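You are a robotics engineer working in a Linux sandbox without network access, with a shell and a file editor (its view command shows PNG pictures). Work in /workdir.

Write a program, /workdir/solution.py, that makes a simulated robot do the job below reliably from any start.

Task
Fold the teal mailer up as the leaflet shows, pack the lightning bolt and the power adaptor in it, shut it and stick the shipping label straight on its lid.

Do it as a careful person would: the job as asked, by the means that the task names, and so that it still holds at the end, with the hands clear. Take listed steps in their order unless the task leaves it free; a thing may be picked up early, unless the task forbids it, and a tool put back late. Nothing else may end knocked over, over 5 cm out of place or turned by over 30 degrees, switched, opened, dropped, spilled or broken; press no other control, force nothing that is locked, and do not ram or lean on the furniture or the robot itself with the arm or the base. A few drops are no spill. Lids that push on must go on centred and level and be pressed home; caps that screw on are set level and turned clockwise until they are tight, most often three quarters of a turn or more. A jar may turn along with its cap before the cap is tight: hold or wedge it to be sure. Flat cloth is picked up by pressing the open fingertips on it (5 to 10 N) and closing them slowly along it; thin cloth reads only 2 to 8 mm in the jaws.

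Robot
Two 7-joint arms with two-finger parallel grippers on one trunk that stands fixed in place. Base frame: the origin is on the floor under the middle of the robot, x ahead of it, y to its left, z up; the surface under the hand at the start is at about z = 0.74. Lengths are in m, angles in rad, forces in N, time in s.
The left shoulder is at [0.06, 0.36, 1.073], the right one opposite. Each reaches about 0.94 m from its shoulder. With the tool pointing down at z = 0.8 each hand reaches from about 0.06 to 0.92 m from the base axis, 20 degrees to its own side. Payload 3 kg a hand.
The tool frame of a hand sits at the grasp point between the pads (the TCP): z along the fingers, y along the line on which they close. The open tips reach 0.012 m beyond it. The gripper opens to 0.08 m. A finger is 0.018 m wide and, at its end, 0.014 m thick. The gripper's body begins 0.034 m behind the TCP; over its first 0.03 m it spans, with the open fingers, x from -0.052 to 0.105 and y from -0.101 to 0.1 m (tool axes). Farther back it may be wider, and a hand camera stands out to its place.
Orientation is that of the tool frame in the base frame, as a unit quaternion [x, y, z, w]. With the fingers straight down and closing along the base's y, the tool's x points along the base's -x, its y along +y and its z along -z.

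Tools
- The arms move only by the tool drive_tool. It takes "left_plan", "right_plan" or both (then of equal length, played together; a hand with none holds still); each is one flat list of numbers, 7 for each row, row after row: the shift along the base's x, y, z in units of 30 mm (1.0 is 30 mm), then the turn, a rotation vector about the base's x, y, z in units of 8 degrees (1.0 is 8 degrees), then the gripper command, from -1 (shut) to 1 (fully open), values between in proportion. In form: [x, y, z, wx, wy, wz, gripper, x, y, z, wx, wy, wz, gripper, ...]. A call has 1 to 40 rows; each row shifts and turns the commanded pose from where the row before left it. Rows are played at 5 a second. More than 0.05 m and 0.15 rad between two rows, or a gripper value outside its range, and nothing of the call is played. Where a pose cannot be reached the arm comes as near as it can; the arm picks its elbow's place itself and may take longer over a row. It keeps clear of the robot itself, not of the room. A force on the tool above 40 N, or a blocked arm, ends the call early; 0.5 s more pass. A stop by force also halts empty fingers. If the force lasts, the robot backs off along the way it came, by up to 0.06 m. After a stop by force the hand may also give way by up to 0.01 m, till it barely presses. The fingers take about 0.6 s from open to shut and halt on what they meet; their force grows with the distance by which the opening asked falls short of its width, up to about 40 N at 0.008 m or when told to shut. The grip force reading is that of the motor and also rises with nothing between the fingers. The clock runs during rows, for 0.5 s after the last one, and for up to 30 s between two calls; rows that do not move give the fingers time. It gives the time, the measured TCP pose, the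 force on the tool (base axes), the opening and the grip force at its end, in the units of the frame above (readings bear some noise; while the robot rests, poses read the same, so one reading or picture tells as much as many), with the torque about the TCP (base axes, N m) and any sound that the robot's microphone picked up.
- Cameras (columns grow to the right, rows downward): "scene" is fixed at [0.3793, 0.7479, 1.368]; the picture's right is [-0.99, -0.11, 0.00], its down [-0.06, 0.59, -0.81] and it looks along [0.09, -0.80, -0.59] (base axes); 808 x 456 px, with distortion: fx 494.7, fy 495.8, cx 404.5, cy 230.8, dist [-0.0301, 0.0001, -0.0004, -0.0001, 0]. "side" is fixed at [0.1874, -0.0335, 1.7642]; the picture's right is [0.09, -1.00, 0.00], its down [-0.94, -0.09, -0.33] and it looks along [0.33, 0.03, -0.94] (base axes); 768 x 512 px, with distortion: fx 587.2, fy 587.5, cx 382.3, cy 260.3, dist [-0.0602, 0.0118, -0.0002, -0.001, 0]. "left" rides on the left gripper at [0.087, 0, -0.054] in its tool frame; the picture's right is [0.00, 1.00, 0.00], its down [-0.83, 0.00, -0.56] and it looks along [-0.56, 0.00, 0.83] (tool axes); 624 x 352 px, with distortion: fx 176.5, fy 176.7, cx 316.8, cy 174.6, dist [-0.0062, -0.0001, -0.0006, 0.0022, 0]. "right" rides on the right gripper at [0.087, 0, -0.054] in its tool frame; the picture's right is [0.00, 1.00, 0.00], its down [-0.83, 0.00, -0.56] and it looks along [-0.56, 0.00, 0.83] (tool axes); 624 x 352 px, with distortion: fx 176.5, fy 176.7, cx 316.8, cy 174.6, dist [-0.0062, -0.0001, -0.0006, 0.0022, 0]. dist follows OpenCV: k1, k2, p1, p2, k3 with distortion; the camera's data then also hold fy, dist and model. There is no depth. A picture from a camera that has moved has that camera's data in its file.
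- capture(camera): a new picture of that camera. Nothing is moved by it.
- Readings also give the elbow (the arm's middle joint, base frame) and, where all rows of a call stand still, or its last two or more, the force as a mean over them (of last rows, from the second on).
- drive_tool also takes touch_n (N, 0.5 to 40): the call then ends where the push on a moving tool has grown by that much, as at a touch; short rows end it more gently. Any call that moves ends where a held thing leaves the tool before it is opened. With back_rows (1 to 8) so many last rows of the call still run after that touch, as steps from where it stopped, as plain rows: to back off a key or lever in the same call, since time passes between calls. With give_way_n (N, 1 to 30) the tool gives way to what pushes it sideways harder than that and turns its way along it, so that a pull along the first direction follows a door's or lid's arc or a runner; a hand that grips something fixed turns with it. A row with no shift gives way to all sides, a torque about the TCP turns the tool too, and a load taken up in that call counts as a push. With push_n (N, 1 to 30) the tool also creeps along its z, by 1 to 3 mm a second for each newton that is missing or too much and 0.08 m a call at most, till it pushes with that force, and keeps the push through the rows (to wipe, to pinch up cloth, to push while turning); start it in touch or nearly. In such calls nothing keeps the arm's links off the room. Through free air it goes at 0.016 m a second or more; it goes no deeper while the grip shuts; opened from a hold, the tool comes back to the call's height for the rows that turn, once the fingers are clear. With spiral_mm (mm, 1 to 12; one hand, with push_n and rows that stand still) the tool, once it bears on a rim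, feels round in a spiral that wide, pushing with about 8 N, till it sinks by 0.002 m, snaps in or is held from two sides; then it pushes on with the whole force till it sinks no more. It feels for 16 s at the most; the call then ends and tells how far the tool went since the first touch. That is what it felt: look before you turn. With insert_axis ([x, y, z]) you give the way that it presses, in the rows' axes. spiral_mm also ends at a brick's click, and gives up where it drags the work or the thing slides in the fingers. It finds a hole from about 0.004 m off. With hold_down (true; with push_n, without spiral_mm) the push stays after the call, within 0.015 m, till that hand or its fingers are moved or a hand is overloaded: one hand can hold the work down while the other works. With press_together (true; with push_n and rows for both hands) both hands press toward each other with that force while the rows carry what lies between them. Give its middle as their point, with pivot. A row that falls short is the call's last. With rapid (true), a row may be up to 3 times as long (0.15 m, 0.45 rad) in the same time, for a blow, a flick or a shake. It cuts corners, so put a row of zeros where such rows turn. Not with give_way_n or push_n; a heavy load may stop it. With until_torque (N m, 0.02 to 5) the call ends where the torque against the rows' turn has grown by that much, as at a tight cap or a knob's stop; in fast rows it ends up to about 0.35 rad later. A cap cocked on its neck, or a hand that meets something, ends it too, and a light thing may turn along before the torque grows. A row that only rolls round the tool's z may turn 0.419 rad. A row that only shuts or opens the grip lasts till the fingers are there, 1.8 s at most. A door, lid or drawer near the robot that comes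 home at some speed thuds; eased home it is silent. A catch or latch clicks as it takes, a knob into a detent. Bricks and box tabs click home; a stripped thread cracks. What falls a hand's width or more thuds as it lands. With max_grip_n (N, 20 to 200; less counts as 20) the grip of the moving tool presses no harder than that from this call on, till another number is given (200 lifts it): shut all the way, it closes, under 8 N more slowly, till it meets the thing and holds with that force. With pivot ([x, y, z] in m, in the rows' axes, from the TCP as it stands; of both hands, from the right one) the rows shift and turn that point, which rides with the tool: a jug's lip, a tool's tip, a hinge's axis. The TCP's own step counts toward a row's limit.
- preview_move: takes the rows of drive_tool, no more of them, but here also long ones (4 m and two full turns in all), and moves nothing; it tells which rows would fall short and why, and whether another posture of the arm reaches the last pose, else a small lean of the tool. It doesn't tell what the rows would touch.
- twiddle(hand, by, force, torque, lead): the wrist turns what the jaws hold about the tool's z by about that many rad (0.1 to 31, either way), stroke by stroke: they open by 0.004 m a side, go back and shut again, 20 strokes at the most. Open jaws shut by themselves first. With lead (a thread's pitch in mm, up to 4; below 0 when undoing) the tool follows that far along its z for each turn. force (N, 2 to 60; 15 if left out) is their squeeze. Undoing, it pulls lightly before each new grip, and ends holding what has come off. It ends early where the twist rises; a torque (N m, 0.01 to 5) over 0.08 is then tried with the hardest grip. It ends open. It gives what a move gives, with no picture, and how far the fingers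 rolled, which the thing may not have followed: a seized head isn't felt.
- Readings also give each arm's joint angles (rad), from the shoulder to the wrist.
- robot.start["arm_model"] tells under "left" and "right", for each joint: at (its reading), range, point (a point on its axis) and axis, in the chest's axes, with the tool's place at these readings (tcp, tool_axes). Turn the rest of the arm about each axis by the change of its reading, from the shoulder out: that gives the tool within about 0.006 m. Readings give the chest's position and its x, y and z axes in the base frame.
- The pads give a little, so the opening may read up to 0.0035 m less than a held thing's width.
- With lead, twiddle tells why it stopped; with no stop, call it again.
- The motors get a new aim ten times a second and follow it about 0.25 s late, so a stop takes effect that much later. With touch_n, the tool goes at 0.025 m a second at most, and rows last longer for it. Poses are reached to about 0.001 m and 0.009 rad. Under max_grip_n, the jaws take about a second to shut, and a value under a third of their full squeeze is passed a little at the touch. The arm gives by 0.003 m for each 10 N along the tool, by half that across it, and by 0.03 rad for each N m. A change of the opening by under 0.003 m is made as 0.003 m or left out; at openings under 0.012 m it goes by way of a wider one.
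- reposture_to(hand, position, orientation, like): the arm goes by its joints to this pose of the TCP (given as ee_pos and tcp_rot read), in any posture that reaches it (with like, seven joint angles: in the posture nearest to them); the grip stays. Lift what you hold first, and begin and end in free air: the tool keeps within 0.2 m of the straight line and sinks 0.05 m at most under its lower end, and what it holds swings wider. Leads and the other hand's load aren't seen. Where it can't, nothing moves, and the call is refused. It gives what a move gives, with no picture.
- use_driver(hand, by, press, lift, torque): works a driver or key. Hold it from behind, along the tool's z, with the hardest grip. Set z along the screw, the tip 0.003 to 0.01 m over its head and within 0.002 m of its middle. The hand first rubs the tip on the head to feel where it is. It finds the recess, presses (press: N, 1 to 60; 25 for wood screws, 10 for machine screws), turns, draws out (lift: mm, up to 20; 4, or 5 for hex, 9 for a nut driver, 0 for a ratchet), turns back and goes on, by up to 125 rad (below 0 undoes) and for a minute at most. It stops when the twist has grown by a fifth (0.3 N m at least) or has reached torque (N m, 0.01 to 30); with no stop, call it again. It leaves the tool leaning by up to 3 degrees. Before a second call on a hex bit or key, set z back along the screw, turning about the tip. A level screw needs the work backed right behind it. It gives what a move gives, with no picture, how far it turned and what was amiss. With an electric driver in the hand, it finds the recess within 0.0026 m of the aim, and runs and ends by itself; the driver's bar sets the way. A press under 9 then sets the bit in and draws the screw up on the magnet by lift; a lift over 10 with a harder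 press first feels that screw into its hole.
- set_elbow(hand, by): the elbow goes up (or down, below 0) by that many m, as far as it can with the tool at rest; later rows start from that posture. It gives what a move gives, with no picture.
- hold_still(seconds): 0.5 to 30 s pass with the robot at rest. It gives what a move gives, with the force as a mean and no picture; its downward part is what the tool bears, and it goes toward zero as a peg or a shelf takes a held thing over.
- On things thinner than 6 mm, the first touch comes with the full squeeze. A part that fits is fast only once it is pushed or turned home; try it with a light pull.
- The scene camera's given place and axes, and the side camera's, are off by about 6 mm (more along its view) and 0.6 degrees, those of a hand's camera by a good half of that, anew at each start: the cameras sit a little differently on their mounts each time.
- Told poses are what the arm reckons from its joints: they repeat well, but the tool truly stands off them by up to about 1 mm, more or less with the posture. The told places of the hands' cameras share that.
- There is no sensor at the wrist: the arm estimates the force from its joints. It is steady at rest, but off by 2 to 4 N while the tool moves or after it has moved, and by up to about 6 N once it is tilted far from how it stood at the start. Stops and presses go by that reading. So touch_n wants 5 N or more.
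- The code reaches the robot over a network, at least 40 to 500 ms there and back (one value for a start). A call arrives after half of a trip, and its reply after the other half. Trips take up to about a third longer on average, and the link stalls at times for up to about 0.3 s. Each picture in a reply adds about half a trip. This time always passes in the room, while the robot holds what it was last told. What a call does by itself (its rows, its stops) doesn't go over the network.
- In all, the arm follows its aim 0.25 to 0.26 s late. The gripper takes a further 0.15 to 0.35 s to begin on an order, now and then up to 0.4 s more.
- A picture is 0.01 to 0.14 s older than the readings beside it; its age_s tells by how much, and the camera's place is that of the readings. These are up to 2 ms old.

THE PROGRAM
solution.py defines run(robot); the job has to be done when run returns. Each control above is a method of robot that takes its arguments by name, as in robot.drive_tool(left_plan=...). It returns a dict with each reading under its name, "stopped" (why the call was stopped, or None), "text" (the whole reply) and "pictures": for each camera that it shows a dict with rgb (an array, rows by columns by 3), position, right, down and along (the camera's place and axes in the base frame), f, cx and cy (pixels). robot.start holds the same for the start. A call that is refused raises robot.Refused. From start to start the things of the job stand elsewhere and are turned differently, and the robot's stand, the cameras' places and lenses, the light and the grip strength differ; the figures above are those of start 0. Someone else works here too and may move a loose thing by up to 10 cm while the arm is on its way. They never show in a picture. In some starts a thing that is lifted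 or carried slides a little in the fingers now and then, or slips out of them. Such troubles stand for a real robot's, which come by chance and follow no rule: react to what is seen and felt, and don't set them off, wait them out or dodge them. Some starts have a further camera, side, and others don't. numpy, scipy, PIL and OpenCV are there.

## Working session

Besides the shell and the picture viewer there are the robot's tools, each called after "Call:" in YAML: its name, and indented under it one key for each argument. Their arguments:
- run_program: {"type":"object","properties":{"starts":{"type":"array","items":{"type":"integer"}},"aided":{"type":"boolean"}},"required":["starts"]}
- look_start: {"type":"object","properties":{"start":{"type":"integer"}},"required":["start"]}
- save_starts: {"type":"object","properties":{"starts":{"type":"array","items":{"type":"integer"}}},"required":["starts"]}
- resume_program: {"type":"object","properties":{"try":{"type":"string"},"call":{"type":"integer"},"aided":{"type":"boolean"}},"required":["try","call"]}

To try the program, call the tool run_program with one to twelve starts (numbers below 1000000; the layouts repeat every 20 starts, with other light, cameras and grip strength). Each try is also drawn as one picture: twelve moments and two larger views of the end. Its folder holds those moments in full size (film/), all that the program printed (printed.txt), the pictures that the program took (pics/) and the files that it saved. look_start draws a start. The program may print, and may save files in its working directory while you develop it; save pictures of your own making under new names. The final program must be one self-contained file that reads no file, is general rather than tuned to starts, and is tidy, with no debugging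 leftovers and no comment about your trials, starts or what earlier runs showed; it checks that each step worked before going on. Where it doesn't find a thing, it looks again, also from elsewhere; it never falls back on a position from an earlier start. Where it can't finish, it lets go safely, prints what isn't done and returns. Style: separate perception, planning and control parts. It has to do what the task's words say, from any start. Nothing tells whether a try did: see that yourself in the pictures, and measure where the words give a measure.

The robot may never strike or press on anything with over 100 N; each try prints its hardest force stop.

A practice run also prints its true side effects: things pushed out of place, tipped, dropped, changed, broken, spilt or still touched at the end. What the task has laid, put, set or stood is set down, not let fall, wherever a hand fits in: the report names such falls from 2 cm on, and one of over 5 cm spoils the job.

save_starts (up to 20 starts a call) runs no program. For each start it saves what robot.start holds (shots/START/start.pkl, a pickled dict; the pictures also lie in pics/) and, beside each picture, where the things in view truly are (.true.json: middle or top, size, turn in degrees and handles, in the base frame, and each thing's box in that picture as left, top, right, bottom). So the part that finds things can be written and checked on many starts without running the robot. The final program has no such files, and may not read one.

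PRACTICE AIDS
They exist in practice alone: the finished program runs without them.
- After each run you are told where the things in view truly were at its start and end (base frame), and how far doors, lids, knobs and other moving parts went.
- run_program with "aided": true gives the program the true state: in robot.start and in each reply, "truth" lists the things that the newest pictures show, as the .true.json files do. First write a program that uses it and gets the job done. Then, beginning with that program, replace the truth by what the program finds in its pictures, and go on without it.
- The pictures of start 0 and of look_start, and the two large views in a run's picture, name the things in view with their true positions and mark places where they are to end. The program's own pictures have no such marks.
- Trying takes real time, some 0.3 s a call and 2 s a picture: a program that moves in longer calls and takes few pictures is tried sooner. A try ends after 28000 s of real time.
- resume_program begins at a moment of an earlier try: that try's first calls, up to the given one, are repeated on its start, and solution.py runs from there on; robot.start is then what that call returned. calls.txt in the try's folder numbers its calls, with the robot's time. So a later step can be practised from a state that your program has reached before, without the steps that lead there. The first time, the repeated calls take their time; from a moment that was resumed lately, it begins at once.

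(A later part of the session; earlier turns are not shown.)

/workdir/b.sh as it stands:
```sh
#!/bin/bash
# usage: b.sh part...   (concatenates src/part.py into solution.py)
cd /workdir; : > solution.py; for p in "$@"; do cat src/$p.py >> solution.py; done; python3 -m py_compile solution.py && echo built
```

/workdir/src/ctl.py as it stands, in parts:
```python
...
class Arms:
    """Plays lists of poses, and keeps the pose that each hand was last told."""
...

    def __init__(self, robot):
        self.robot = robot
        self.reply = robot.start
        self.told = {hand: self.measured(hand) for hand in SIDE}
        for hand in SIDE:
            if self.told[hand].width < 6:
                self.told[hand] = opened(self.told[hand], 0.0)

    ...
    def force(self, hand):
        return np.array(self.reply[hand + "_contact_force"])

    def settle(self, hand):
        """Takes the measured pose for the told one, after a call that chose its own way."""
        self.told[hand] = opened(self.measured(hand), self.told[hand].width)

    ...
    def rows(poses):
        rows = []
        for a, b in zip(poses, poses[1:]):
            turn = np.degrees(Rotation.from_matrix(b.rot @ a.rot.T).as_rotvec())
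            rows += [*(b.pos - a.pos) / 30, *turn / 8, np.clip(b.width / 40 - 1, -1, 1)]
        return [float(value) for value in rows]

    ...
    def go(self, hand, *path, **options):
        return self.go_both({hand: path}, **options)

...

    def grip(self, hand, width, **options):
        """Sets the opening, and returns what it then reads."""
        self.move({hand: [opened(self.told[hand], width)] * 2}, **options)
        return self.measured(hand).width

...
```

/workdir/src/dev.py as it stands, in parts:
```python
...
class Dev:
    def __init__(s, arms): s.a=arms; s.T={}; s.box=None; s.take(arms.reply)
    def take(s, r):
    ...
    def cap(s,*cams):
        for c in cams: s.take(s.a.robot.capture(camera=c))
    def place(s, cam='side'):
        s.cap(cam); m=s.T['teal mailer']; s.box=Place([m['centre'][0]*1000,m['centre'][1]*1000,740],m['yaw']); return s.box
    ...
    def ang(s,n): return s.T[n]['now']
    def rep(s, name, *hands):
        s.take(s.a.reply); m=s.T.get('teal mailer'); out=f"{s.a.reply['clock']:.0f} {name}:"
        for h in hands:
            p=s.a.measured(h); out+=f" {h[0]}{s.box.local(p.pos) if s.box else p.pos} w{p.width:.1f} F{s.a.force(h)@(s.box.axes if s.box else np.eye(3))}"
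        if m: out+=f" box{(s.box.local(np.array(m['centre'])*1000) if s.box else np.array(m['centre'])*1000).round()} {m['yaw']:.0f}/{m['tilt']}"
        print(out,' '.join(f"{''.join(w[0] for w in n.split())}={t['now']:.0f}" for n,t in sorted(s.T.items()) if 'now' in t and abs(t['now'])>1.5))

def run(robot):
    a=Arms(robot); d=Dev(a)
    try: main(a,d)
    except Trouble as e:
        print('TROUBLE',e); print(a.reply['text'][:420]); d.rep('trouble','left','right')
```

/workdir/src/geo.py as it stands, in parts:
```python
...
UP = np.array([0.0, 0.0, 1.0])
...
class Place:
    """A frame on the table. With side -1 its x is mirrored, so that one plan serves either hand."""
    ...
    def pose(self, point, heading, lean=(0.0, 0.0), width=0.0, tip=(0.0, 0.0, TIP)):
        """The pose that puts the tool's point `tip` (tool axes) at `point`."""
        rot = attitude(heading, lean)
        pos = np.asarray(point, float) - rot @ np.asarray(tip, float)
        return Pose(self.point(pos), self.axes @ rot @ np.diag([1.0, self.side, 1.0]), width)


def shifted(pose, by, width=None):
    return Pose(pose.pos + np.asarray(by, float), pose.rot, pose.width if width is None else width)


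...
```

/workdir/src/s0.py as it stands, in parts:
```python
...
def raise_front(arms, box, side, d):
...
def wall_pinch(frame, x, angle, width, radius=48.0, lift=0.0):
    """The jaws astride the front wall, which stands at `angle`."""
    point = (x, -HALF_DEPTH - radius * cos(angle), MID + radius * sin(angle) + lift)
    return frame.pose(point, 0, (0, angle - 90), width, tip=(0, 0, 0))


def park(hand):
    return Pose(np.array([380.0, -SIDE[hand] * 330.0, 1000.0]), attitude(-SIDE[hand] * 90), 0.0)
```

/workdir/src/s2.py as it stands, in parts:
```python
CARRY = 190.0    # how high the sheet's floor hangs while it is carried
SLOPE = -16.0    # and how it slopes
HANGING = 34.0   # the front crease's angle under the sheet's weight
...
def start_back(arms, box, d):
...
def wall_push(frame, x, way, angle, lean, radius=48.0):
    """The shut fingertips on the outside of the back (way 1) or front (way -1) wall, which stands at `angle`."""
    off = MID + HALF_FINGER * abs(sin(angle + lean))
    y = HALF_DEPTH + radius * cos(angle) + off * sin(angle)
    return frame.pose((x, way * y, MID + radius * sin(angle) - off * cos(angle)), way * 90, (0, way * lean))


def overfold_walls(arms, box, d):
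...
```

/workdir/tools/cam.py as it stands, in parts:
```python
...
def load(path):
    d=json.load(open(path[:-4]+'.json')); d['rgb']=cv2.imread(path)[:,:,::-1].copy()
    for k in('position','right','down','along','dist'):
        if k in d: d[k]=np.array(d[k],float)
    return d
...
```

```bash
cd /workdir && cat src/s0.py src/s2.py src/x2.py src/x3.py; cat tools/chk.py; cat runs/028_start16/calls.txt; cat runs/028_start16/printed.txt
```

```text
PRESS = 9.0   # a hand told this far into the table presses with about 20 N


def raise_front(arms, box, side, d):
    lifter, holder = HAND[side], HAND[-side]
    frame = box.mirrored(side)
    lean = toward(100, 24)
    nail = np.array([-HALF_FINGER, 0, TIP])

    def hold(z, pull=0.0):
        return frame.pose((0, 46 - pull, z), 100, lean, 40, corner(100, lean, -UP))

    def lift(y, z):
        return frame.pose((28, y, z), -90, tip=nail)

    def tip():
        return frame.local(arms.measured(lifter).pos) + attitude(-90) @ nail

    def felt(hand):
        return (arms.force(hand) @ frame.axes)[1]

    def bite(edge):
        """Squeezes the sheet between the lifter and the holder's pull, then drags its edge up."""
        y, z, pull = edge + 2.5, floor - 0.2, 4.0
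        paths = {lifter: [15.0, lift(edge - 5, 12), lift(edge - 5, 4), 1.0, lift(edge - 5, z), 0.8, lift(y, z)],
                 holder: [3.0, hold(floor + CARD + 1), 1.0, hold(floor + CARD - PRESS, pull)]}
        for _ in range(6):
            if arms.move(paths, step=0.8):
                d.rep('STOP', lifter, holder)
                return False, tip()[1]
            d.rep('in', lifter, holder)
            if -felt(lifter) > 10.5:
                break
            y += np.clip((12.5 + felt(lifter)) / 2, 0.8, 3.0)
            pull += np.clip((7 - felt(holder)) / 3, 0, 2)
            paths = {lifter: [lift(y, z)], holder: [hold(floor + CARD - PRESS, pull)]}
        edge = tip()[1] + 1.0
        stopped = arms.move({lifter: [lift(y + WALL * (1 - cos(t)), z + WALL * sin(t)) for t in range(4, 49, 4)]})
        d.rep('top', lifter, holder)
        return not stopped and -felt(lifter) > 4.5, edge

    edge = -HALF_DEPTH - WALL
    arms.go_both({holder: [hold(120), hold(8)], lifter: [lift(-62, 120), lift(-62, 7)]})
    arms.touch(lifter, -9 * UP)
    floor = tip()[2] - CARD
    arms.go(lifter, lift(-62, 12), lift(edge - 5, 12))
    for _ in range(6):
        lifted, edge = bite(edge)
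        arms.go(lifter, lift(edge - 5, tip()[2] + 2), step=15)
        if lifted:
            break

    def behind(angle):
        back = np.clip((angle - 20) / 2, 0, 25)
        slope = max(angle, 90 - back)
        y = edge + WALL * (1 - cos(angle)) + 10 * cos(slope) - MID * sin(angle)
        return frame.pose((28, y, MID + WALL * sin(angle) - 10 * sin(slope)), -90, (0, -back), tip=nail)

    arms.go(lifter, lift(edge - 5, 8), *[behind(angle) for angle in range(15, 136, 6)], step=15)
    d.rep('over', lifter, holder)
    arms.go(lifter, *[behind(angle) for angle in range(125, 54, -10)])
    arms.go_both({lifter: [shifted(arms.told[lifter], frame.axes @ (0, -20, 90))], holder: [hold(10), hold(140)]})
    d.rep('free', lifter, holder)


def wall_pinch(frame, x, angle, width, radius=48.0, lift=0.0):
    """The jaws astride the front wall, which stands at `angle`."""
    point = (x, -HALF_DEPTH - radius * cos(angle), MID + radius * sin(angle) + lift)
    return frame.pose(point, 0, (0, angle - 90), width, tip=(0, 0, 0))


def park(hand):
    return Pose(np.array([380.0, -SIDE[hand] * 330.0, 1000.0]), attitude(-SIDE[hand] * 90), 0.0)

CARRY = 190.0    # how high the sheet's floor hangs while it is carried
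SLOPE = -16.0    # and how it slopes
HANGING = 34.0   # the front crease's angle under the sheet's weight


def wing_pinch(frame, angle, width, out=0.0):
    """The jaws on a lid wing from the side, with the sheet hanging level and its back crease at `angle`."""
    point = on_panel({"back": angle}, "lid", 116 + out, 193)
    return frame.pose(point, 270 + angle, (90, 0), width, tip=(0, 0, 0))


def start_back(arms, box, d):
    frame = box.mirrored(-1)
    arms.go("left", shifted(wing_pinch(frame, 0, 80, 70), 60 * UP), wing_pinch(frame, 0, 80, 45))
    arms.go("left", wing_pinch(frame, 0, 80), step=15)
    print(arms.grip("left", 0)); d.rep('wing', 'left', 'right')
    arms.go("left", *[wing_pinch(frame, angle, 0) for angle in range(5, 126, 5)])
    d.rep('125', 'left', 'right')
    arms.go("left", *[wing_pinch(frame, angle, 0) for angle in range(120, 54, -5)])
    arms.grip("left", 50)
    arms.go("left", wing_pinch(frame, 55, 50, 60))
    d.cap('side'); d.rep('let go', 'left', 'right')


def flap_hold(frame, z):
    return frame.pose((203, 0, z), 0, width=80)


def wall_push(frame, x, way, angle, lean, radius=48.0):
    """The shut fingertips on the outside of the back (way 1) or front (way -1) wall, which stands at `angle`."""
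    off = MID + HALF_FINGER * abs(sin(angle + lean))
    y = HALF_DEPTH + radius * cos(angle) + off * sin(angle)
    return frame.pose((x, way * y, MID + radius * sin(angle) - off * cos(angle)), way * 90, (0, way * lean))


def overfold_walls(arms, box, d):
    left = box.mirrored(-1)
    arms.go_both({"left": [shifted(arms.told["left"], left.axes @ (60, 0, 30)), flap_hold(left, 150)],
                  "right": [20.0, wall_pinch(box, 60, 55, 0, lift=30), 8.0, wall_pinch(box, 60, 68, 0, lift=1)]})
    arms.go("left", flap_hold(left, 8), 2.0, flap_hold(left, CARD + 1))
    arms.hold_down("left")
    d.rep('held', 'left', 'right')
    arms.grip("right", 30)

    def rear(y, z, lean, x=-20):
        return box.pose((x, y, z), 90, (0, lean))

    arms.go("right", wall_pinch(box, 60, 68, 30, radius=130), box.pose((100, 0, 260), 45), rear(255, 260, 10, 40),
            rear(245, 150, 15), rear(215, 95, 33), rear(175, 52, 45))
    d.cap('scene'); d.rep('behind', 'left', 'right')
    arms.go("right", box.pose((-20, 90, 50), 90, (0, 45)),
            *[wall_push(box, -20, 1, t, np.interp(t, (90, 130), (45, 22))) for t in range(80, 166, 5)], step=10)
    d.cap('scene'); d.rep('over', 'left', 'right')
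    arms.go("right", *[wall_push(box, -20, 1, t, np.interp(t, (90, 130), (45, 22))) for t in range(160, 79, -10)],
            rear(130, 55, 45), rear(150, 120, 20), rear(150, 270, 0))
    d.rep('free', 'left', 'right')
    arms.go("right", box.pose((30, -110, 270), -90), box.pose((-20, -110, 120), -90, (0, -20)), wall_push(box, -20, -1, 50, 30))
    arms.go("right", *[wall_push(box, -20, -1, t, np.interp(t, (90, 130), (30, 22))) for t in range(60, 166, 5)])
    d.rep('over', 'left', 'right')
    arms.go("right", *[wall_push(box, -20, -1, t, np.interp(t, (90, 130), (30, 22))) for t in range(160, 59, -10)],
            box.pose((-20, -110, 120), -90, (0, -20)))
    d.cap('scene'); d.rep('free', 'left', 'right')

def main(a,d):
    B=d.place()
    raise_front(a,B,1,d)
    a.go('left',park('left')); B=d.place(); d.rep('seen')
    h='right'; w=d.ang('front wall')
    a.go(h,wall_pinch(B,60,w,40,130),wall_pinch(B,60,w,40)); d.cap(h)
    print(a.grip(h,0)); d.rep('pinched',h)
    a.go(h,wall_pinch(B,60,w,0,lift=15),wall_pinch(B,60,w-15,0,lift=50),step=8,turn=4); d.rep('lifted',h)
    G=Place([410,0,740],-90)
    a.go(h,wall_pinch(G,60,w-15,0,lift=50),step=15,turn=4); d.box=G; d.cap('scene'); d.rep('carried',h)
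    d.cap('side'); d.where('tuck flap','left lid wing')

def main(a,d):
    G=Place([410,0,740],-90); H=Place([420,0,740+CARRY],-90,pitch=SLOPE); d.box=H
    a.go('right',wall_pinch(H,60,HANGING,0),step=20,turn=4); d.cap('scene'); d.rep('carried','right')
    start_back(a,H,d); d.box=G
    overfold_walls(a,G,d)
import sys,numpy as np,cv2
from scipy.spatial import cKDTree
exec(open('/workdir/src/geo.py').read()); exec(open('/workdir/src/card.py').read())
def boxpts(lo,hi,s=5):
    g=[np.linspace(a,b,max(2,int(np.ceil((b-a)/s))+1)) for a,b in zip(lo,hi)]
    P=np.stack(np.meshgrid(*g,indexing='ij'),-1).reshape(-1,3)
    return P[((P==lo)|(P==hi)).any(1)]
def handparts(w):
    f=np.vstack([boxpts((-8.7,w/2,-5),(8.7,w/2+14,12.2),3),boxpts((-10.5,w/2+1,-34),(10.5,w/2+24,-8),4)]); 
    t=np.radians(np.arange(0,360,10)); cyl=np.array([[45*np.cos(a),45*np.sin(a),z] for a in t for z in np.arange(-105,-290,-8)])
    return {'finger':np.vstack([f,f*[1,-1,1]]),'body':np.vstack([boxpts((-20,-101,-50),(20,101,-34)),boxpts((-32,-101,-100),(32,101,-55))]),
      'block':boxpts((-52,-18,-80),(-30,18,-44)),'cam':np.vstack([boxpts((75,-18,-84),(110,18,-47)),boxpts((30,-8,-84),(75,8,-68))]),
      'link':np.vstack([cyl,boxpts((-25,-90,-155),(25,90,-115),8)])}
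def cloud(p): return {k:v@p.rot.T+p.pos for k,v in handparts(p.width).items()}
def panel_dist(P,name,placed):
    rot,sh=placed[name]; Q=(P-sh)@rot; poly=np.array(PANELS[name].outline,float)
    a=poly; b=np.roll(poly,-1,0); e=b-a; q=Q[:,None,:2]-a
    t=np.clip((q*e).sum(-1)/(e*e).sum(-1),0,1); d=np.linalg.norm(q-t[...,None]*e,axis=-1).min(1)
    y=Q[:,1:2]; x=Q[:,0:1]
    with np.errstate(all='ignore'): ins=(((a[:,1]>y)!=(b[:,1]>y))&(x<a[:,0]+(y-a[:,1])*e[:,0]/e[:,1])).sum(1)%2==1
    d[ins]=0
    return np.hypot(d,Q[:,2]-MID)-MID
def check(label,poses,angles,lim=12,shift=(0,0,0)):
    placed={k:(r,s+np.array(shift)) for k,(r,s) in fold(angles).items()}; C=[cloud(p) for p in poses]; out=[]
    for i,c in enumerate(C):
        for k,P in c.items():
            if P[:,2].min()<lim and k!='finger': out.append(f'{i}{k}/table {P[:,2].min():.0f}')
            for n in PANELS:
                d=panel_dist(P,n,placed).min()
                if d<(lim if k!='finger' else 4): out.append(f'{i}{k}/{n} {d:.0f}')
    if len(C)==2:
        best=min((cKDTree(P).query(Q)[0].min(),k,l) for k,P in C[0].items() for l,Q in C[1].items())
        out.append(f'HH {best[1]}-{best[2]} {best[0]:.0f}')
    print(label,'; '.join(out))
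def draw(views,path='/workdir/view/m.png',cols=3,az=-60,el=25,sc=1.0):
    ims=[]
    for poses,angles in views:
        row=[]
        for A,E in ((az,el),):
            r=np.array([-sin(A),cos(A),0]); f=-np.array([cos(A)*cos(E),sin(A)*cos(E),sin(E)]); u=np.cross(r,f)
            im=np.full((420,520,3),255,np.uint8); pr=lambda P:np.stack([260+sc*P@r,330-sc*P@u],-1).astype(np.int32)
            for n,(rot,sh) in fold(angles).items():
                P=np.array([[x,y,MID] for x,y in PANELS[n].outline])@rot.T+sh; cv2.polylines(im,[pr(P)],True,(130,130,0),2)
            for p,col in zip(poses,((0,0,220),(220,0,0))):
                for P in cloud(p).values():
                    for q in pr(P): 
                        if 0<=q[0]<520 and 0<=q[1]<420: im[q[1],q[0]]=col
            ims.append(im)
    while len(ims)%cols: ims.append(ims[0]*0)
    cv2.imwrite(path,np.vstack([np.hstack(ims[i:i+cols]) for i in range(0,len(ims),cols)]))
O=Place([0,0,0],0); M=O.mirrored(-1)
1 0.3 s capture
2 7.0 s drive_tool
3 9.3 s drive_tool
4 10.9 s drive_tool
5 15.1 s drive_tool
6 16.9 s drive_tool
7 20.3 s drive_tool
8 21.9 s drive_tool
9 27.7 s drive_tool
10 30.4 s drive_tool
11 32.3 s drive_tool
12 35.4 s drive_tool
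13 35.9 s capture
14 40.4 s drive_tool
15 40.9 s capture
16 43.1 s drive_tool
17 45.4 s drive_tool
18 47.0 s drive_tool
19 50.4 s drive_tool
20 50.9 s capture
21 56.4 s drive_tool
22 58.0 s drive_tool
23 60.0 s drive_tool
24 66.0 s drive_tool
25 69.9 s drive_tool
26 72.2 s drive_tool
27 73.6 s drive_tool
28 74.1 s capture
29 78.5 s drive_tool
30 80.7 s drive_tool
31 83.3 s drive_tool
32 85.1 s drive_tool
33 87.2 s drive_tool
50 carried: r[ 60.5 -96.   29.2] w2.6 F[ 0.6  0.2 -1.6] box[ 1. -1.  2.] -90/16 fw=34
2.6
60 wing: l[-115.5  192.9    1.2] w2.6 F[0.1 1.  5.6] r[ 59.5 -96.   29.1] w2.6 F[-0.6 -1.1 -0.1] box[ 0. -1.  2.] -90/16 fw=34
66 125: l[-116.4  -21.6  113.9] w2.6 F[-1.6  3.7  8.2] r[ 60.4 -96.6  29. ] w2.6 F[ 1.  -1.4 -0.8] box[-0. -2.  0.] -89/17 fw=34 l=5
74 let go: l[-175.8  134.3  113.5] w50.2 F[0.8 1.  5.3] r[ 59.9 -96.   29.4] w2.6 F[ 0.1  2.  -0.2] box[ 0. -1.  2.] -90/17 fw=34 l=2
83 held: l[-202.    -0.5   15.1] w78.5 F[-1.2 -2.9 17.6] r[ 60.1 -74.3  47.8] w2.6 F[-1.  -1.1 -0.3] box[0. 0. 3.] -90/0 fw=68 low=-2
TROUBLE the right hand fell short of its pose
clock: 87.2
left_ee_pos: [0.4095, 0.202, 0.7551]
left_tcp_rot: [0.708, 0.707, 0.001, 0.0]
left_contact_force: [-3.0, 1.7, 18.0]
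left_still pressing with: 18
left_moment: [-0.03, 0.26, 0.28]
left_grip_width: 0.0783
left_grip_force: 0.0
left_joint angles: [-0.033, 0.398, 0.279, 2.656, -0.826, 0.15, -0.527]
left_elbow: [0.2559, 0.3441, 1.3341]
right_ee_pos: [0.3448, -0.0755, 0.9198]
right_tcp_rot: [0.798, -0.59, 0.096, 
87 trouble: l[-202.    -0.5   15.1] w78.3 F[-1.7 -3.  18. ] r[ 75.5 -65.2 179.8] w17.4 F[-1.2 -1.1 -0.9] box[ 1. -0.  2.] -90/0 fw=68
```

```bash
cd /workdir && python3 -c "
import pickle,numpy as np
s=pickle.load(open('shots/16/start.pkl','rb'))
print(s.keys())
import pprint
pprint.pprint(s['arm_model'],width=200)
print(s['chest position'] if 'chest position' in s else '')
"; cat runs/028_start16/printed.txt | tail -3; ls runs/028_start16 runs/028_start16/film
```

```text
dict_keys(['stopped', 'text', 'clock', 'left_ee_pos', 'left_tcp_rot', 'left_contact_force', 'left_moment', 'left_grip_width', 'left_grip_force', 'left_joint angles', 'left_elbow', 'right_ee_pos', 'right_tcp_rot', 'right_contact_force', 'right_moment', 'right_grip_width', 'right_grip_force', 'right_joint angles', 'right_elbow', 'chest position', 'chest axes', 'pictures', 'arm_model'])
{'left': {'at': [0.07802, 0.08482, 0.04381, 2.0443, -0.00436, 1.01247, 0.12339],
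          'axis': [[0.0, 0.0, -1.0], [0.0779, 0.997, 0.0], [-0.0844, 0.0066, -0.9964], [0.1213, 0.9926, -0.0037], [-0.8417, 0.1048, 0.5297], [0.1236, 0.9923, 0.0], [-0.0001, 0.0, 1.0]],
          'point': [[0.06, 0.36, 0.0], [0.06, 0.36, 0.0], [0.0867, 0.3579, 0.3149], [0.1683, 0.3479, 0.3079], [0.5349, 0.3026, 0.1745], [0.5349, 0.3026, 0.1745], [0.6222, 0.2918, 0.0675]],
          'range': [[-2.86234, 2.86234], [-1.72788, 1.72788], [-2.86234, 2.86234], [0.10472, 3.03687], [-2.86234, 2.86234], [-0.57596, 3.12414], [-3.64774, 2.07694]],
          'slides': [False, False, False, False, False, False, False],
          'tcp': [0.6222, 0.2918, -0.0325],
          'tool_axes': [[-1.0, 0.0006, -0.0001], [0.0006, 1.0, 0.0], [0.0001, 0.0, -1.0]]},
 'right': {'at': [0.20246, -0.06632, 0.08587, 2.12023, 0.00628, 1.08734, 0.28554],
           'axis': [[0.0, 0.0, 1.0], [-0.201, 0.9796, 0.0], [-0.0648, -0.0133, 0.9978], [-0.2842, 0.9588, -0.0057], [0.8497, 0.2491, -0.4648], [-0.2814, 0.9596, -0.0001], [0.0, -0.0001, -1.0]],
           'point': [[0.06, -0.36, 0.0], [0.06, -0.36, 0.0], [0.0395, -0.3642, 0.3153], [0.1184, -0.3408, 0.3207], [0.4813, -0.2338, 0.2153], [0.4813, -0.2338, 0.2153], [0.5658, -0.2091, 0.1083]],
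           'range': [[-2.86234, 2.86234], [-1.72788, 1.72788], [-2.86234, 2.86234], [0.10472, 3.03687], [-2.86234, 2.86234], [-0.57596, 3.12414], [-3.64774, 2.07694]],
           'slides': [False, False, False, False, False, False, False],
           'tcp': [0.5658, -0.2091, 0.0083],
           'tool_axes': [[-1.0, 0.0003, 0.0], [0.0003, 1.0, -0.0001], [0.0, -0.0001, -1.0]]}}
[0.0001, 0.0, 1.0732]
right_ee_pos: [0.3448, -0.0755, 0.9198]
right_tcp_rot: [0.798, -0.59, 0.096, 
87 trouble: l[-202.    -0.5   15.1] w78.3 F[-1.7 -3.  18. ] r[ 75.5 -65.2 179.8] w17.4 F[-1.2 -1.1 -0.9] box[ 1. -0.  2.] -90/0 fw=68
runs/028_start16:
calls.txt
film
film.png
pics
printed.txt
solution.py

runs/028_start16/film:
00_45s.png
01_50s.png
02_50s.png
03_51s.png
04_56s.png
05_66s.png
06_66s.png
07_72s.png
08_78s.png
09_85s.png
10_85s.png
11_88s.png
```

```bash
cd /workdir && python3 - <<'E'
import re
s=open('src/dev.py').read()
s=s.replace("print(a.reply['text'][:420]); d.rep","print(why(a.reply)); d.rep")
s+='''

def why(r):
    return ' | '.join(l for l in r['text'].split('\\n') if not l.startswith(('left_','right_','chest','clock')) or 'joint' in l)[:900]
'''
open('src/dev.py','w').write(s)
E
cat > src/x4.py <<'E'

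def main(a,d):
    box=Place([410,0,740],-90); d.box=box
    def rear(y, z, lean, x=-20):
        return box.pose((x, y, z), 90, (0, lean))
    a.go("right", wall_pinch(box, 60, 68, 30, radius=130), box.pose((100, 0, 260), 45), rear(255, 260, 10, 40),
            rear(245, 150, 15), rear(215, 95, 33), rear(175, 52, 45))
E
./b.sh geo card ctl dev s0 s2 x4
```

```text
built
```

Call:
resume_program:
  try: "028_start16"
  call: 32
  aided: true

```text
start 16: the program ran to its end; ended at 88 s after 1 calls; force stops 0; side effects: order box left inner is still touched; picture: runs/029_start16/film.png
truly, at the start (base frame, m): teal mailer middle [0.423, 0.002, 0.741], turned -82.0 degrees; lightning bolt middle [0.537, 0.267, 0.748], turned -145.0 degrees; teal mailer inside top [0.427, 0.002, 0.743], turned -82.0 degrees; power adaptor middle [0.549, 0.404, 0.751], turned 160.0 degrees; shipping label middle [0.602, -0.355, 0.815], turned -65.0 degrees; label feeder middle [0.637, -0.339, 0.777], turned -65.0 degrees; teal mailer left lid wing middle [0.582, 0.13, 0.741], turned to 0.0 degrees (shut 90.0, open 0.0); teal mailer right back ear middle [0.525, -0.1, 0.741], turned to 0.0 degrees (shut 90.0, open 0.0); teal mailer right inner wall middle [0.45, -0.191, 0.741], turned to 0.0 degrees (shut 90.0, open 0.0); teal mailer right wall top middle [0.445, -0.157, 0.741], turned to 0.0 degrees (shut 90.0, open 0.0); teal mailer left back ear middle [0.493, 0.127, 0.741], turned to 0.0 degrees (shut 90.0, open 0.0); teal mailer right lid wing middle [0.611, -0.079, 0.741], turned to 0.0 degrees (shut 90.0, open 0.0); teal mailer right outer wall middle [0.44, -0.122, 0.741], turned to -0.0 degrees (shut 90.0, open 0.0); teal mailer left inner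 wall middle [0.397, 0.194, 0.741], turned to 0.0 degrees (shut 90.0, open 0.0); pink neon reel middle [0.875, 0.38, 0.758], turned 12.0 degrees; teal mailer left wall top middle [0.401, 0.16, 0.741], turned to 0.0 degrees (shut 90.0, open 0.0)
truly, at the end (base frame, m): teal mailer middle [0.41, -0.001, 0.742], turned -90.0 degrees; lightning bolt middle [0.537, 0.267, 0.748], turned -145.0 degrees; teal mailer inside top [0.414, -0.001, 0.743], turned -90.0 degrees; power adaptor middle [0.549, 0.404, 0.751], turned 160.0 degrees; shipping label middle [0.602, -0.355, 0.815], turned -65.0 degrees; teal mailer left inner wall middle [0.41, 0.194, 0.741], turned to 0.3 degrees (shut 90.0, open 0.0); teal mailer left wall top middle [0.41, 0.159, 0.741], turned to -0.3 degrees (shut 90.0, open 0.0); teal mailer left outer wall middle [0.41, 0.124, 0.742], turned to -0.1 degrees (shut 90.0, open 0.0); teal mailer left front ear middle [0.342, 0.114, 0.77], turned to -0.4 degrees (shut 90.0, open 0.0); teal mailer left back ear middle [0.486, 0.115, 0.765], turned to 0.0 degrees (shut 90.0, open 0.0); teal mailer right front ear middle [0.343, -0.116, 0.769], turned to -0.4 degrees (shut 90.0, open 0.0); teal mailer front wall middle [0.342, -0.001, 0.771], turned to 68.5 degrees (shut 90.0, open 0.0); teal mailer left lid wing middle [0.54, 0.105, 0.834], turned to 0.0 degrees (shut 90.0, open 0.0); teal mailer right outer wall middle [0.41, -0.126, 0.742], turned to 0.8 degrees (shut 90.0, open 0.0); teal mailer right wall top middle [0.411, -0.16, 0.742], turned to -0.1 degrees (shut 90.0, open 0.0); teal mailer right back ear middle [0.486, -0.115, 0.765], turned to 0.1 degrees (shut 90.0, open 0.0)
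truly, parts that move: teal mailer left lid wing turns from 90 (shut) to 0 (open) degrees: 0 at the start, -0.2 to 0 on the way, 0 at the end; teal mailer right back ear turns from 90 (shut) to 0 (open) degrees: 0 at the start, 0 to 0.1 on the way, 0.1 at the end; teal mailer right inner wall turns from 90 (shut) to 0 (open) degrees: 0 at the start, -0.1 to 0 on the way, -0.1 at the end; teal mailer right wall top turns from 90 (shut) to 0 (open) degrees: 0 at the start, -0.1 to 0 on the way, -0.1 at the end; teal mailer left back ear turns from 90 (shut) to 0 (open) degrees: 0 at the start, 0 to 0 on the way, 0 at the end; teal mailer right lid wing turns from 90 (shut) to 0 (open) degrees: 0 at the start, 0 to 0.1 on the way, 0.1 at the end; teal mailer right outer wall turns from 90 (shut) to 0 (open) degrees: -0 at the start, -0 to 0.8 on the way, 0.8 at the end; teal mailer left inner wall turns from 90 (shut) to 0 (open) degrees: 0 at the start, 0 to 1.1 on the way, 0.3 at the end
TROUBLE the right hand fell short of its pose
left_joint angles: [-0.033, 0.398, 0.279, 2.655, -0.826, 0.15, -0.527] | right_joint angles: [1.871, 0.349, -1.126, 2.25, -2.855, -0.569, 1.843] | right hand out of reach, approached as far as the arm can: row 5 (row 5: joint 5, 6 at its end (1 is at the shoulder); short by 0.008 m and 0.052 rad) | right joints allow a turn about the tool's z of: [0.175, -5.411]
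87 trouble: l[-202.1   -0.3   15.1] w78.3 F[-1.5 -2.5 16.1] r[ 75.5 -65.  180.7] w17.4 F[-1.4 -1.5 -1.1] box[ 1. -0.  2.] -90/0 fw=68
```

```bash
cd /workdir && python3 - <<'E'
s=open('src/ctl.py').read()
s=s.replace('''    def grip(self''','''    def fly(self, hand, pose):
        """Goes to a pose in free air by the joints, into the arm's usual posture."""
        self.reply = self.robot.reposture_to(hand=hand, position=list(pose.pos / 1000), like=self.USUAL_JOINTS,
                                             orientation=list(Rotation.from_matrix(pose.rot).as_quat()))
        self.settle(hand)

    def grip(self''')
s=s.replace('''
    def __init__(self, robot):''','''    USUAL_JOINTS = [0.5, 0.2, 0.2, 2.3, 0.0, 0.8, -0.8]

    def __init__(self, robot):''')
open('src/ctl.py','w').write(s)
s=open('src/dev.py').read()
s=s.replace('''F{s.a.force(h)@(s.box.axes if s.box else np.eye(3))}"''','''F{s.a.force(h)@(s.box.axes if s.box else np.eye(3))}"+(f" J{np.array(s.a.reply[h+'_joint angles'])}" if s.J else '')''')
s=s.replace("s.T={}; s.box=None;","s.T={}; s.box=None; s.J=False;")
open('src/dev.py','w').write(s)
E
cat > src/x4.py <<'E'

def main(a,d):
    box=Place([410,0,740],-90); d.box=box; d.J=True; arms=a
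    def rear(y, z, lean, x=-20):
        return box.pose((x, y, z), 90, (0, lean))
    d.rep('0','right')
    a.go("right", wall_pinch(box, 60, 68, 30, radius=130), wall_pinch(box, 60, 68, 30, radius=130,lift=120)); d.rep('1','right')
    a.fly('right',box.pose((180, 0, 280), 45)); d.rep('2','right'); print(why(a.reply))
    a.go('right',rear(255, 260, 10, 40),rear(245, 150, 15), rear(215, 95, 33), rear(175, 52, 45))
    d.cap('scene'); d.rep('behind', 'right')
    arms.go("right", box.pose((-20, 90, 50), 90, (0, 45)),
            *[wall_push(box, -20, 1, t, np.interp(t, (90, 130), (45, 22))) for t in range(80, 166, 5)], step=10)
    d.cap('scene'); d.rep('over', 'left', 'right')
    arms.go("right", *[wall_push(box, -20, 1, t, np.interp(t, (90, 130), (45, 22))) for t in range(160, 79, -10)],
            rear(130, 55, 45), rear(150, 120, 20), rear(150, 270, 0))
    d.rep('free', 'right')
    arms.go("right", box.pose((30, -110, 270), -90), box.pose((-20, -110, 120), -90, (0, -20)), wall_push(box, -20, -1, 50, 30))
    arms.go("right", *[wall_push(box, -20, -1, t, np.interp(t, (90, 130), (30, 22))) for t in range(60, 166, 5)])
    d.rep('over', 'left', 'right')
    arms.go("right", *[wall_push(box, -20, -1, t, np.interp(t, (90, 130), (30, 22))) for t in range(160, 59, -10)],
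            box.pose((-20, -110, 120), -90, (0, -20)))
    d.cap('scene'); d.rep('free', 'left', 'right')
E
./b.sh geo card ctl dev s0 s2 x4
```

```text
built
```

Call:
resume_program:
  try: "028_start16"
  call: 32
  aided: true

```text
start 16: the program ran to its end; ended at 87 s after 1 calls; force stops 0; side effects: order box left inner is still touched; picture: runs/030_start16/film.png
truly, at the start (base frame, m): teal mailer middle [0.423, 0.002, 0.741], turned -82.0 degrees; lightning bolt middle [0.537, 0.267, 0.748], turned -145.0 degrees; teal mailer inside top [0.427, 0.002, 0.743], turned -82.0 degrees; power adaptor middle [0.549, 0.404, 0.751], turned 160.0 degrees; shipping label middle [0.602, -0.355, 0.815], turned -65.0 degrees; label feeder middle [0.637, -0.339, 0.777], turned -65.0 degrees; teal mailer left lid wing middle [0.582, 0.13, 0.741], turned to 0.0 degrees (shut 90.0, open 0.0); teal mailer right back ear middle [0.525, -0.1, 0.741], turned to 0.0 degrees (shut 90.0, open 0.0); teal mailer right inner wall middle [0.45, -0.191, 0.741], turned to 0.0 degrees (shut 90.0, open 0.0); teal mailer right wall top middle [0.445, -0.157, 0.741], turned to 0.0 degrees (shut 90.0, open 0.0); teal mailer left back ear middle [0.493, 0.127, 0.741], turned to 0.0 degrees (shut 90.0, open 0.0); teal mailer right lid wing middle [0.611, -0.079, 0.741], turned to 0.0 degrees (shut 90.0, open 0.0); teal mailer right outer wall middle [0.44, -0.122, 0.741], turned to -0.0 degrees (shut 90.0, open 0.0); teal mailer left inner wall middle [0.397, 0.194, 0.741], turned to 0.0 degrees (shut 90.0, open 0.0); pink neon reel middle [0.875, 0.38, 0.758], turned 12.0 degrees; teal mailer left wall top middle [0.401, 0.16, 0.741], turned to 0.0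 degrees (shut 90.0, open 0.0)
truly, at the end (base frame, m): teal mailer middle [0.41, -0.001, 0.742], turned -90.0 degrees; lightning bolt middle [0.537, 0.267, 0.748], turned -145.0 degrees; teal mailer inside top [0.414, -0.001, 0.743], turned -90.0 degrees; power adaptor middle [0.549, 0.404, 0.751], turned 160.0 degrees; shipping label middle [0.602, -0.355, 0.815], turned -65.0 degrees; teal mailer left inner wall middle [0.41, 0.194, 0.741], turned to 0.3 degrees (shut 90.0, open 0.0); teal mailer left wall top middle [0.41, 0.159, 0.741], turned to -0.2 degrees (shut 90.0, open 0.0); teal mailer left outer wall middle [0.41, 0.124, 0.742], turned to -0.1 degrees (shut 90.0, open 0.0); teal mailer left front ear middle [0.342, 0.114, 0.77], turned to -0.4 degrees (shut 90.0, open 0.0); teal mailer left back ear middle [0.486, 0.115, 0.765], turned to 0.0 degrees (shut 90.0, open 0.0); teal mailer left lid wing middle [0.54, 0.105, 0.834], turned to 0.0 degrees (shut 90.0, open 0.0); teal mailer right front ear middle [0.343, -0.116, 0.769], turned to -0.4 degrees (shut 90.0, open 0.0); teal mailer front wall middle [0.342, -0.001, 0.771], turned to 68.5 degrees (shut 90.0, open 0.0); teal mailer back wall middle [0.487, 0.0, 0.766], turned to 49.8 degrees (shut 90.0, open 0.0); teal mailer right outer wall middle [0.41, -0.126, 0.742], turned to 0.8 degrees (shut 90.0, open 0.0); teal mailer right wall top middle [0.411, -0.16, 0.742], turned to -0.1 degrees (shut 90.0, open 0.0)
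truly, parts that move: teal mailer left lid wing turns from 90 (shut) to 0 (open) degrees: 0 at the start, 0 to 0 on the way, 0 at the end; teal mailer right back ear turns from 90 (shut) to 0 (open) degrees: 0 at the start, 0 to 0.1 on the way, 0.1 at the end; teal mailer right inner wall turns from 90 (shut) to 0 (open) degrees: 0 at the start, -0.1 to 0 on the way, -0.1 at the end; teal mailer right wall top turns from 90 (shut) to 0 (open) degrees: 0 at the start, -0.1 to 0 on the way, -0.1 at the end; teal mailer left back ear turns from 90 (shut) to 0 (open) degrees: 0 at the start, 0 to 0 on the way, 0 at the end; teal mailer right lid wing turns from 90 (shut) to 0 (open) degrees: 0 at the start, 0 to 0 on the way, 0 at the end; teal mailer right outer wall turns from 90 (shut) to 0 (open) degrees: -0 at the start, -0 to 0.8 on the way, 0.8 at the end; teal mailer left inner wall turns from 90 (shut) to 0 (open) degrees: 0 at the start, 0 to 0.3 on the way, 0.3 at the end
85 0: r[ 60.3 -74.3  47.6] w29.4 F[-0.8 -0.3  2.7] J[ 1.8  0.6 -1.   2.4 -2.1 -0.2  1.5] box[ 1. -0.  2.] -90/0 fw=69
TROUBLE the right hand fell short of its pose
left_joint angles: [-0.033, 0.398, 0.281, 2.655, -0.826, 0.15, -0.527] | right_joint angles: [2.4, 0.552, -1.571, 2.356, -2.649, -0.567, 2.079] | right hand out of reach, approached as far as the arm can: row 5 (row 5: joint 6, 7 at its end (1 is at the shoulder); short by 0.042 m and 0.017 rad) | right joints allow a turn about the tool's z of: [0.0, -5.934]
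87 trouble: l[-202.1   -0.3   15.1] w78.3 F[-0.7 -2.9 18. ] J[-0.   0.4  0.3  2.7 -0.8  0.1 -0.5] r[  60.9 -104.2  199.7] w29.4 F[ 1.5  0.3 -0.4] J[ 2.4  0.6 -1.6  2.4 -2.6 -0.6  2.1] box[ 1. -0.  2.] -90/0 bw=50 fw=68
```

```bash
cd /workdir && cat > tools/ik.py <<'E'
import pickle,numpy as np
from scipy.spatial.transform import Rotation as R_
from scipy.optimize import least_squares
_s=pickle.load(open('/workdir/shots/16/start.pkl','rb')); AM=_s['arm_model']; CH=np.array(_s['chest position'])
def fk(h,q):
    m=AM[h]; Rm=np.eye(3); t=np.zeros(3); pts=[]; axs=[]
    for i in range(7):
        p=np.array(m['point'][i]); ax=np.array(m['axis'][i]); ax=ax/np.linalg.norm(ax)
        pts.append(Rm@p+t+CH); axs.append(Rm@ax)
        r=R_.from_rotvec(ax*(q[i]-m['at'][i])).as_matrix()
        t=Rm@(p-r@p)+t; Rm=Rm@r
    return (Rm@np.array(m['tcp'])+t+CH)*1000, Rm@np.array(m['tool_axes']).T, np.array(pts)*1000, np.array(axs)
def ik(h,pose,q0,w=0.02,n=80):
    lo,hi=np.array(AM[h]['range']).T; q=np.array(q0,float)
    for it in range(n):
        p,r,pts,axs=fk(h,q); e=np.r_[(pose.pos-p)/300,R_.from_matrix(pose.rot@r.T).as_rotvec()]
        if np.abs(e).max()<2e-4: break
        J=np.vstack([np.cross(axs,(p-pts)/300).T,axs.T])
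        free=np.ones(7,bool)
        for _ in range(3):
            Jf=J*free; dq=Jf.T@np.linalg.solve(Jf@Jf.T+w*w*np.eye(6),e)
            bad=((q<=lo)&(dq<0))|((q>=hi)&(dq>0))
            if not bad.any(): break
            free&=~bad
        q=np.clip(q+dq/max(1,np.abs(dq).max()/0.3),lo,hi)
    return q,np.abs(e).max()
def sols(h,pose,N=60,seed=0):
    lo,hi=np.array(AM[h]['range']).T; rng=np.random.default_rng(seed); out=[]
    for _ in range(N):
        q0=rng.uniform([-1,-1,-1.5,1.5,-2.5,0,-3],[2,1.5,1.5,2.8,2.5,2,2]); q,e=ik(h,pose,q0)
        if e<1e-3: out.append(q)
    return np.array(out)
def show(h,pose):
    S=sols(h,pose); rows=[]
    for q in S:
        el=fk(h,q)[2][3]; rows.append((np.degrees(np.arctan2(el[1]*(-1 if h=='right' else 1)-360,el[2]-1073)),q,el))
    last=None
    for a,q,el in sorted(rows,key=lambda r:r[0]):
        key=(int(a//15),q[5]>0,abs(q[4])>1.57)
        if key!=last: print(f'{a:5.0f}',np.round(q,2),el.round())
        last=key
E
cat > /tmp/t.py <<'E'
exec(open('/workdir/tools/chk.py').read()); exec(open('/workdir/tools/ik.py').read()); exec(open('/workdir/src/s0.py').read()); exec(open('/workdir/src/s2.py').read())
np.set_printoptions(suppress=True,linewidth=200)
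G=Place([410,0,740],-90); H=Place([420,0,740+CARRY],-90,pitch=SLOPE)
print(fk('right',[ 1.8,0.6,-1.,2.4,-2.1,-0.2,1.5])[0])
print('pinch68'); show('right',wall_pinch(G,60,68,0))
print('carry'); show('right',wall_pinch(H,60,34,0))
E
time python3 /tmp/t.py
```

```text
[341.68885405 -48.90169047 798.72940843]
pinch68
 -113 [-0.38 -1.73  1.95  2.64  1.95  1.15 -1.48] [-198. -176.  993.]
 -103 [-0.42 -1.62  1.95  2.63  1.91  1.05 -1.51] [-195. -162. 1026.]
  -87 [-0.5  -1.43  1.97  2.62  1.85  0.87 -1.57] [-181. -140. 1086.]
  -49 [-1.07 -0.67  2.35  2.57  1.6   0.08 -1.75] [  -5. -120. 1285.]
  -45 [-1.39 -0.62  2.19  2.39 -2.15 -0.21  1.57] [  86. -129. 1303.]
  -45 [-1.31 -0.56  2.56  2.58  1.51 -0.08 -1.74] [  45. -131. 1305.]
  -45 [-1.58 -0.54  2.77  2.39  2.16 -0.22 -2.5 ] [  92. -132. 1305.]
  -42 [ 1.7   0.5  -0.47  2.62  1.28 -0.16 -1.55] [  68. -140. 1314.]
  -34 [-1.62 -0.41  2.39  2.57 -1.57  0.01  0.84] [ 126. -182. 1339.]
  -30 [ 1.3   0.35 -0.55  2.57 -1.61  0.1   0.84] [ 147. -203. 1346.]
  -14 [ 0.13  0.36  0.61  2.59 -1.72  0.44  0.77] [ 227. -291. 1345.]
    2 [ 2.77 -0.62 -2.06  2.61 -1.81  0.75  0.69] [ 287. -370. 1307.]
   37 [-0.62  1.05  1.27  2.64 -1.95  1.15  0.56] [ 339. -462. 1209.]
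   74 [-0.72  1.37  1.31  2.67 -2.07  1.43  0.45] [ 348. -508. 1115.]
carry
 -101 [-0.22 -1.67  1.53  2.78  1.46  0.99 -1.4 ] [-230. -212. 1045.]
  -79 [-0.21 -1.5   1.52  2.79  1.37  0.83 -1.37] [-231. -215. 1101.]
  -70 [-0.2  -1.42  1.51  2.79  1.32  0.76 -1.35] [-229. -217. 1126.]
  -55 [-0.19 -1.28  1.5   2.8   1.23  0.63 -1.31] [-220. -223. 1170.]
  -45 [-0.59 -0.94  1.32  2.43 -2.34 -0.56  1.82] [ -98. -159. 1276.]
  -31 [-0.13 -0.97  1.41  2.85  0.88  0.37 -1.08] [-180. -246. 1263.]
  -27 [-0.11 -0.91  1.37  2.87  0.76  0.33 -1.  ] [-169. -253. 1280.]
  -12 [ 0.06 -0.64  0.97  2.91 -0.29  0.24 -0.27] [ -95. -302. 1355.]
    0 [ 0.52 -0.42  0.4   2.83 -1.02  0.45  0.23] [  -8. -362. 1392.]
   17 [ 1.68 -0.5  -0.72  2.79 -1.4   0.89  0.44] [ 125. -452. 1380.]
   32 [ 2.12 -0.87 -1.1   2.78 -1.6   1.3   0.46] [ 237. -506. 1306.]
  100 [-0.68  1.73  1.87  2.82 -2.02  2.12  0.3 ] [ 356. -496. 1048.]
real	0m1.140s
user	0m1.214s
sys	0m0.080s
```

```bash
cd /workdir && cat > /tmp/t.py <<'E'
exec(open('/workdir/tools/chk.py').read()); exec(open('/workdir/tools/ik.py').read()); exec(open('/workdir/src/s0.py').read()); exec(open('/workdir/src/s2.py').read())
np.set_printoptions(suppress=True,linewidth=200)
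G=Place([410,0,740],-90); H=Place([420,0,740+CARRY],-90,pitch=SLOPE)
print('up'); show('right',G.pose((60,0,200),0))
print('up'); show('right',G.pose((200,0,250),0))
print('rear'); show('right',G.pose((-20,175,52),90,(0,45)))
print('front'); show('right',wall_push(G,-20,-1,90,30))
E
time python3 /tmp/t.py
```

```text
up
  -91 [-0.95 -1.65  1.34  2.37  1.46  1.79 -1.76] [ -58.  -56. 1067.]
  -36 [-0.77 -0.65  1.46  2.44  0.82  0.97 -1.45] [ -16. -172. 1329.]
  -25 [-0.69 -0.42  1.41  2.47  0.58  0.83 -1.28] [  21. -222. 1366.]
  -15 [-0.47 -0.19  1.19  2.49  0.27  0.74 -1.06] [  67. -278. 1389.]
    0 [-1.28  0.18  1.98  2.49 -0.25  0.74 -0.68] [ 140. -363. 1390.]
   27 [ 2.21 -0.76 -1.47  2.43 -0.92  1.05 -0.21] [ 252. -482. 1308.]
   35 [-0.91  0.9   1.68  2.42 -1.02  1.15 -0.15] [ 273. -501. 1277.]
  100 [-0.75  1.72  1.82  2.37 -1.5   1.86  0.04] [ 345. -518. 1046.]
up
  -28 [-0.56 -0.7   0.98  2.64  0.66  1.05 -1.65] [ -46. -213. 1345.]
  -15 [-0.28 -0.52  0.71  2.67  0.42  0.93 -1.47] [ -25. -279. 1378.]
    4 [ 0.43 -0.41  0.    2.68  0.    0.86 -1.14] [  16. -380. 1396.]
   17 [ 0.99 -0.47 -0.57  2.67 -0.32  0.9  -0.9 ] [  52. -453. 1386.]
   34 [ 1.44 -0.72 -1.    2.64 -0.69  1.06 -0.61] [ 106. -542. 1340.]
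   49 [-1.5   0.98  2.    2.61 -0.92  1.27 -0.44] [ 153. -598. 1277.]
   63 [-1.38  1.22  1.95  2.58 -1.07  1.47 -0.32] [ 190. -626. 1210.]
   91 [-1.18  1.68  1.97  2.55 -1.3   1.88 -0.18] [ 251. -625. 1070.]
rear
 -114 [ 0.61  1.6  -1.    0.23  1.36  2.13 -2.66] [ 358. -238. 1019.]
 -105 [ 0.11  1.6   1.31  0.66 -0.83  1.96 -2.33] [ 365. -246. 1043.]
  -89 [ 0.26  1.35  0.6   0.71 -0.16  1.83 -2.5 ] [ 360. -231. 1074.]
front
  -89 [-0.51 -1.47  1.95  2.45  1.68  0.73  0.23] [-179. -138. 1076.]
  -69 [ 2.14  1.13 -1.28  2.22 -1.81 -0.57 -3.08] [ -34.  -68. 1185.]
  -60 [-0.79 -0.96  2.16  2.46  1.35  0.23  0.27] [ -91. -110. 1218.]
  -57 [ 1.9   0.81 -0.87  2.05 -2.86 -0.33 -2.12] [  32.  -88. 1251.]
  -56 [-0.86 -0.87  2.22  2.48  1.23  0.14  0.34] [ -67. -110. 1240.]
  -55 [-1.34 -0.74  2.5   2.05  2.86 -0.33 -1.55] [  49.  -93. 1261.]
  -50 [-1.01 -0.71  2.3   2.56  0.68 -0.02  0.76] [ -18. -118. 1278.]
  -48 [ 1.22  0.62  0.1   2.22  1.8  -0.58 -0.59] [ 139. -123. 1284.]
  -48 [-1.05 -0.67  2.26  2.6   0.33 -0.04  1.04] [  -4. -123. 1288.]
  -43 [-1.19 -0.58  2.18  2.54 -0.86  0.01  1.99] [  45. -138. 1312.]
   92 [-0.46  1.53  1.37  2.52 -2.17  1.67  2.08] [ 379. -428. 1070.]
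real	0m2.190s
user	0m2.311s
sys	0m0.048s
```

```bash
cd /workdir && python3 - <<'E'
s=open('src/dev.py').read()
s=s.replace('''    a=Arms(robot); d=Dev(a)
''','''    LOG=[]; raw=robot.drive_tool
    class Spy:
        def __getattr__(s,n):
            f=getattr(robot,n)
            if not callable(f) or n in('capture','preview_move'): return f
            def g(**k):
                r=f(**k); LOG.append((n,k,{x:v for x,v in r.items() if x not in('pictures','truth')})); return r
            return g
    LOG.append(('start',{},{x:v for x,v in robot.start.items() if x not in('pictures','truth')}))
    a=Arms(Spy()); d=Dev(a)
''')
s=s.replace("d.rep('trouble','left','right')","d.rep('trouble','left','right')\n    finally:\n        import pickle; pickle.dump(LOG,open('log.pkl','wb'))")
open('src/dev.py','w').write(s)
E
cat > src/x2.py <<'E'

def main(a,d):
    B=d.place(); d.J=True
    raise_front(a,B,1,d)
    a.go('left',park('left')); B=d.place(); d.rep('seen')
    h='right'; w=d.ang('front wall')
    a.go(h,shifted(a.told[h],150*UP))
    a.USUAL_JOINTS=[0.0,0.7,0.9,2.6,-1.85,0.9,0.65]
    a.fly(h,wall_pinch(B,60,w,40,130,lift=100)); d.rep('flown',h)
    a.go(h,wall_pinch(B,60,w,40,130),wall_pinch(B,60,w,40)); d.cap(h)
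    print(a.grip(h,0)); d.rep('pinched',h)
    a.go(h,wall_pinch(B,60,w,0,lift=15),wall_pinch(B,60,w-15,0,lift=50),step=8,turn=4); d.rep('lifted',h)
    G=Place([410,0,740],-90); H=Place([420,0,740+CARRY],-90,pitch=SLOPE); d.box=H
    a.go('right',wall_pinch(H,60,HANGING,0),step=20,turn=4); d.cap('scene'); d.rep('carried','right')
    start_back(a,H,d); d.box=G
    overfold_walls(a,G,d)
E
python3 - <<'E'
s=open('/workdir/src/s2.py').read()
i=s.index('    def rear(')
s=s[:i]+'''    def rear(y, z, lean, x=30):
        return box.pose((x, y, z), 90, (0, lean))

    arms.go("right", wall_pinch(box, 60, 68, 30, radius=130), box.pose((160, -60, 200), 30)); d.rep('out','right')
    arms.go("right", rear(265, 200, 0, 190), rear(262, 150, 0, 40), rear(250, 90, 5), rear(205, 55, 20), rear(160, 50, 30))
    d.cap('scene'); d.rep('behind', 'left', 'right')
    arms.go("right", rear(80, 50, 30), *[wall_push(box, 30, 1, t, np.interp(t, (90, 130), (30, 15))) for t in range(90, 166, 5)], step=12)
    d.cap('scene'); d.rep('over', 'left', 'right')
    arms.go("right", *[wall_push(box, 30, 1, t, np.interp(t, (90, 130), (30, 15))) for t in range(160, 89, -10)],
            rear(130, 55, 25), rear(160, 120, 0), rear(160, 270, 0))
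    d.rep('free', 'right')
    arms.go("right", box.pose((60, -110, 270), -90), box.pose((28, -110, 120), -90), box.pose((28, -110, 46), -90))
    arms.go("right", *[wall_push(box, 28, -1, t, 0) for t in range(90, 166, 5)], step=15)
    d.rep('over', 'left', 'right')
    arms.go("right", *[wall_push(box, 28, -1, t, 0) for t in range(160, 79, -10)], box.pose((28, -110, 120), -90))
    d.cap('scene'); d.rep('free', 'left', 'right')
'''
open('/workdir/src/s2.py','w').write(s)
E
./b.sh geo card ctl dev s0 s2 x2
```

```text
built
```

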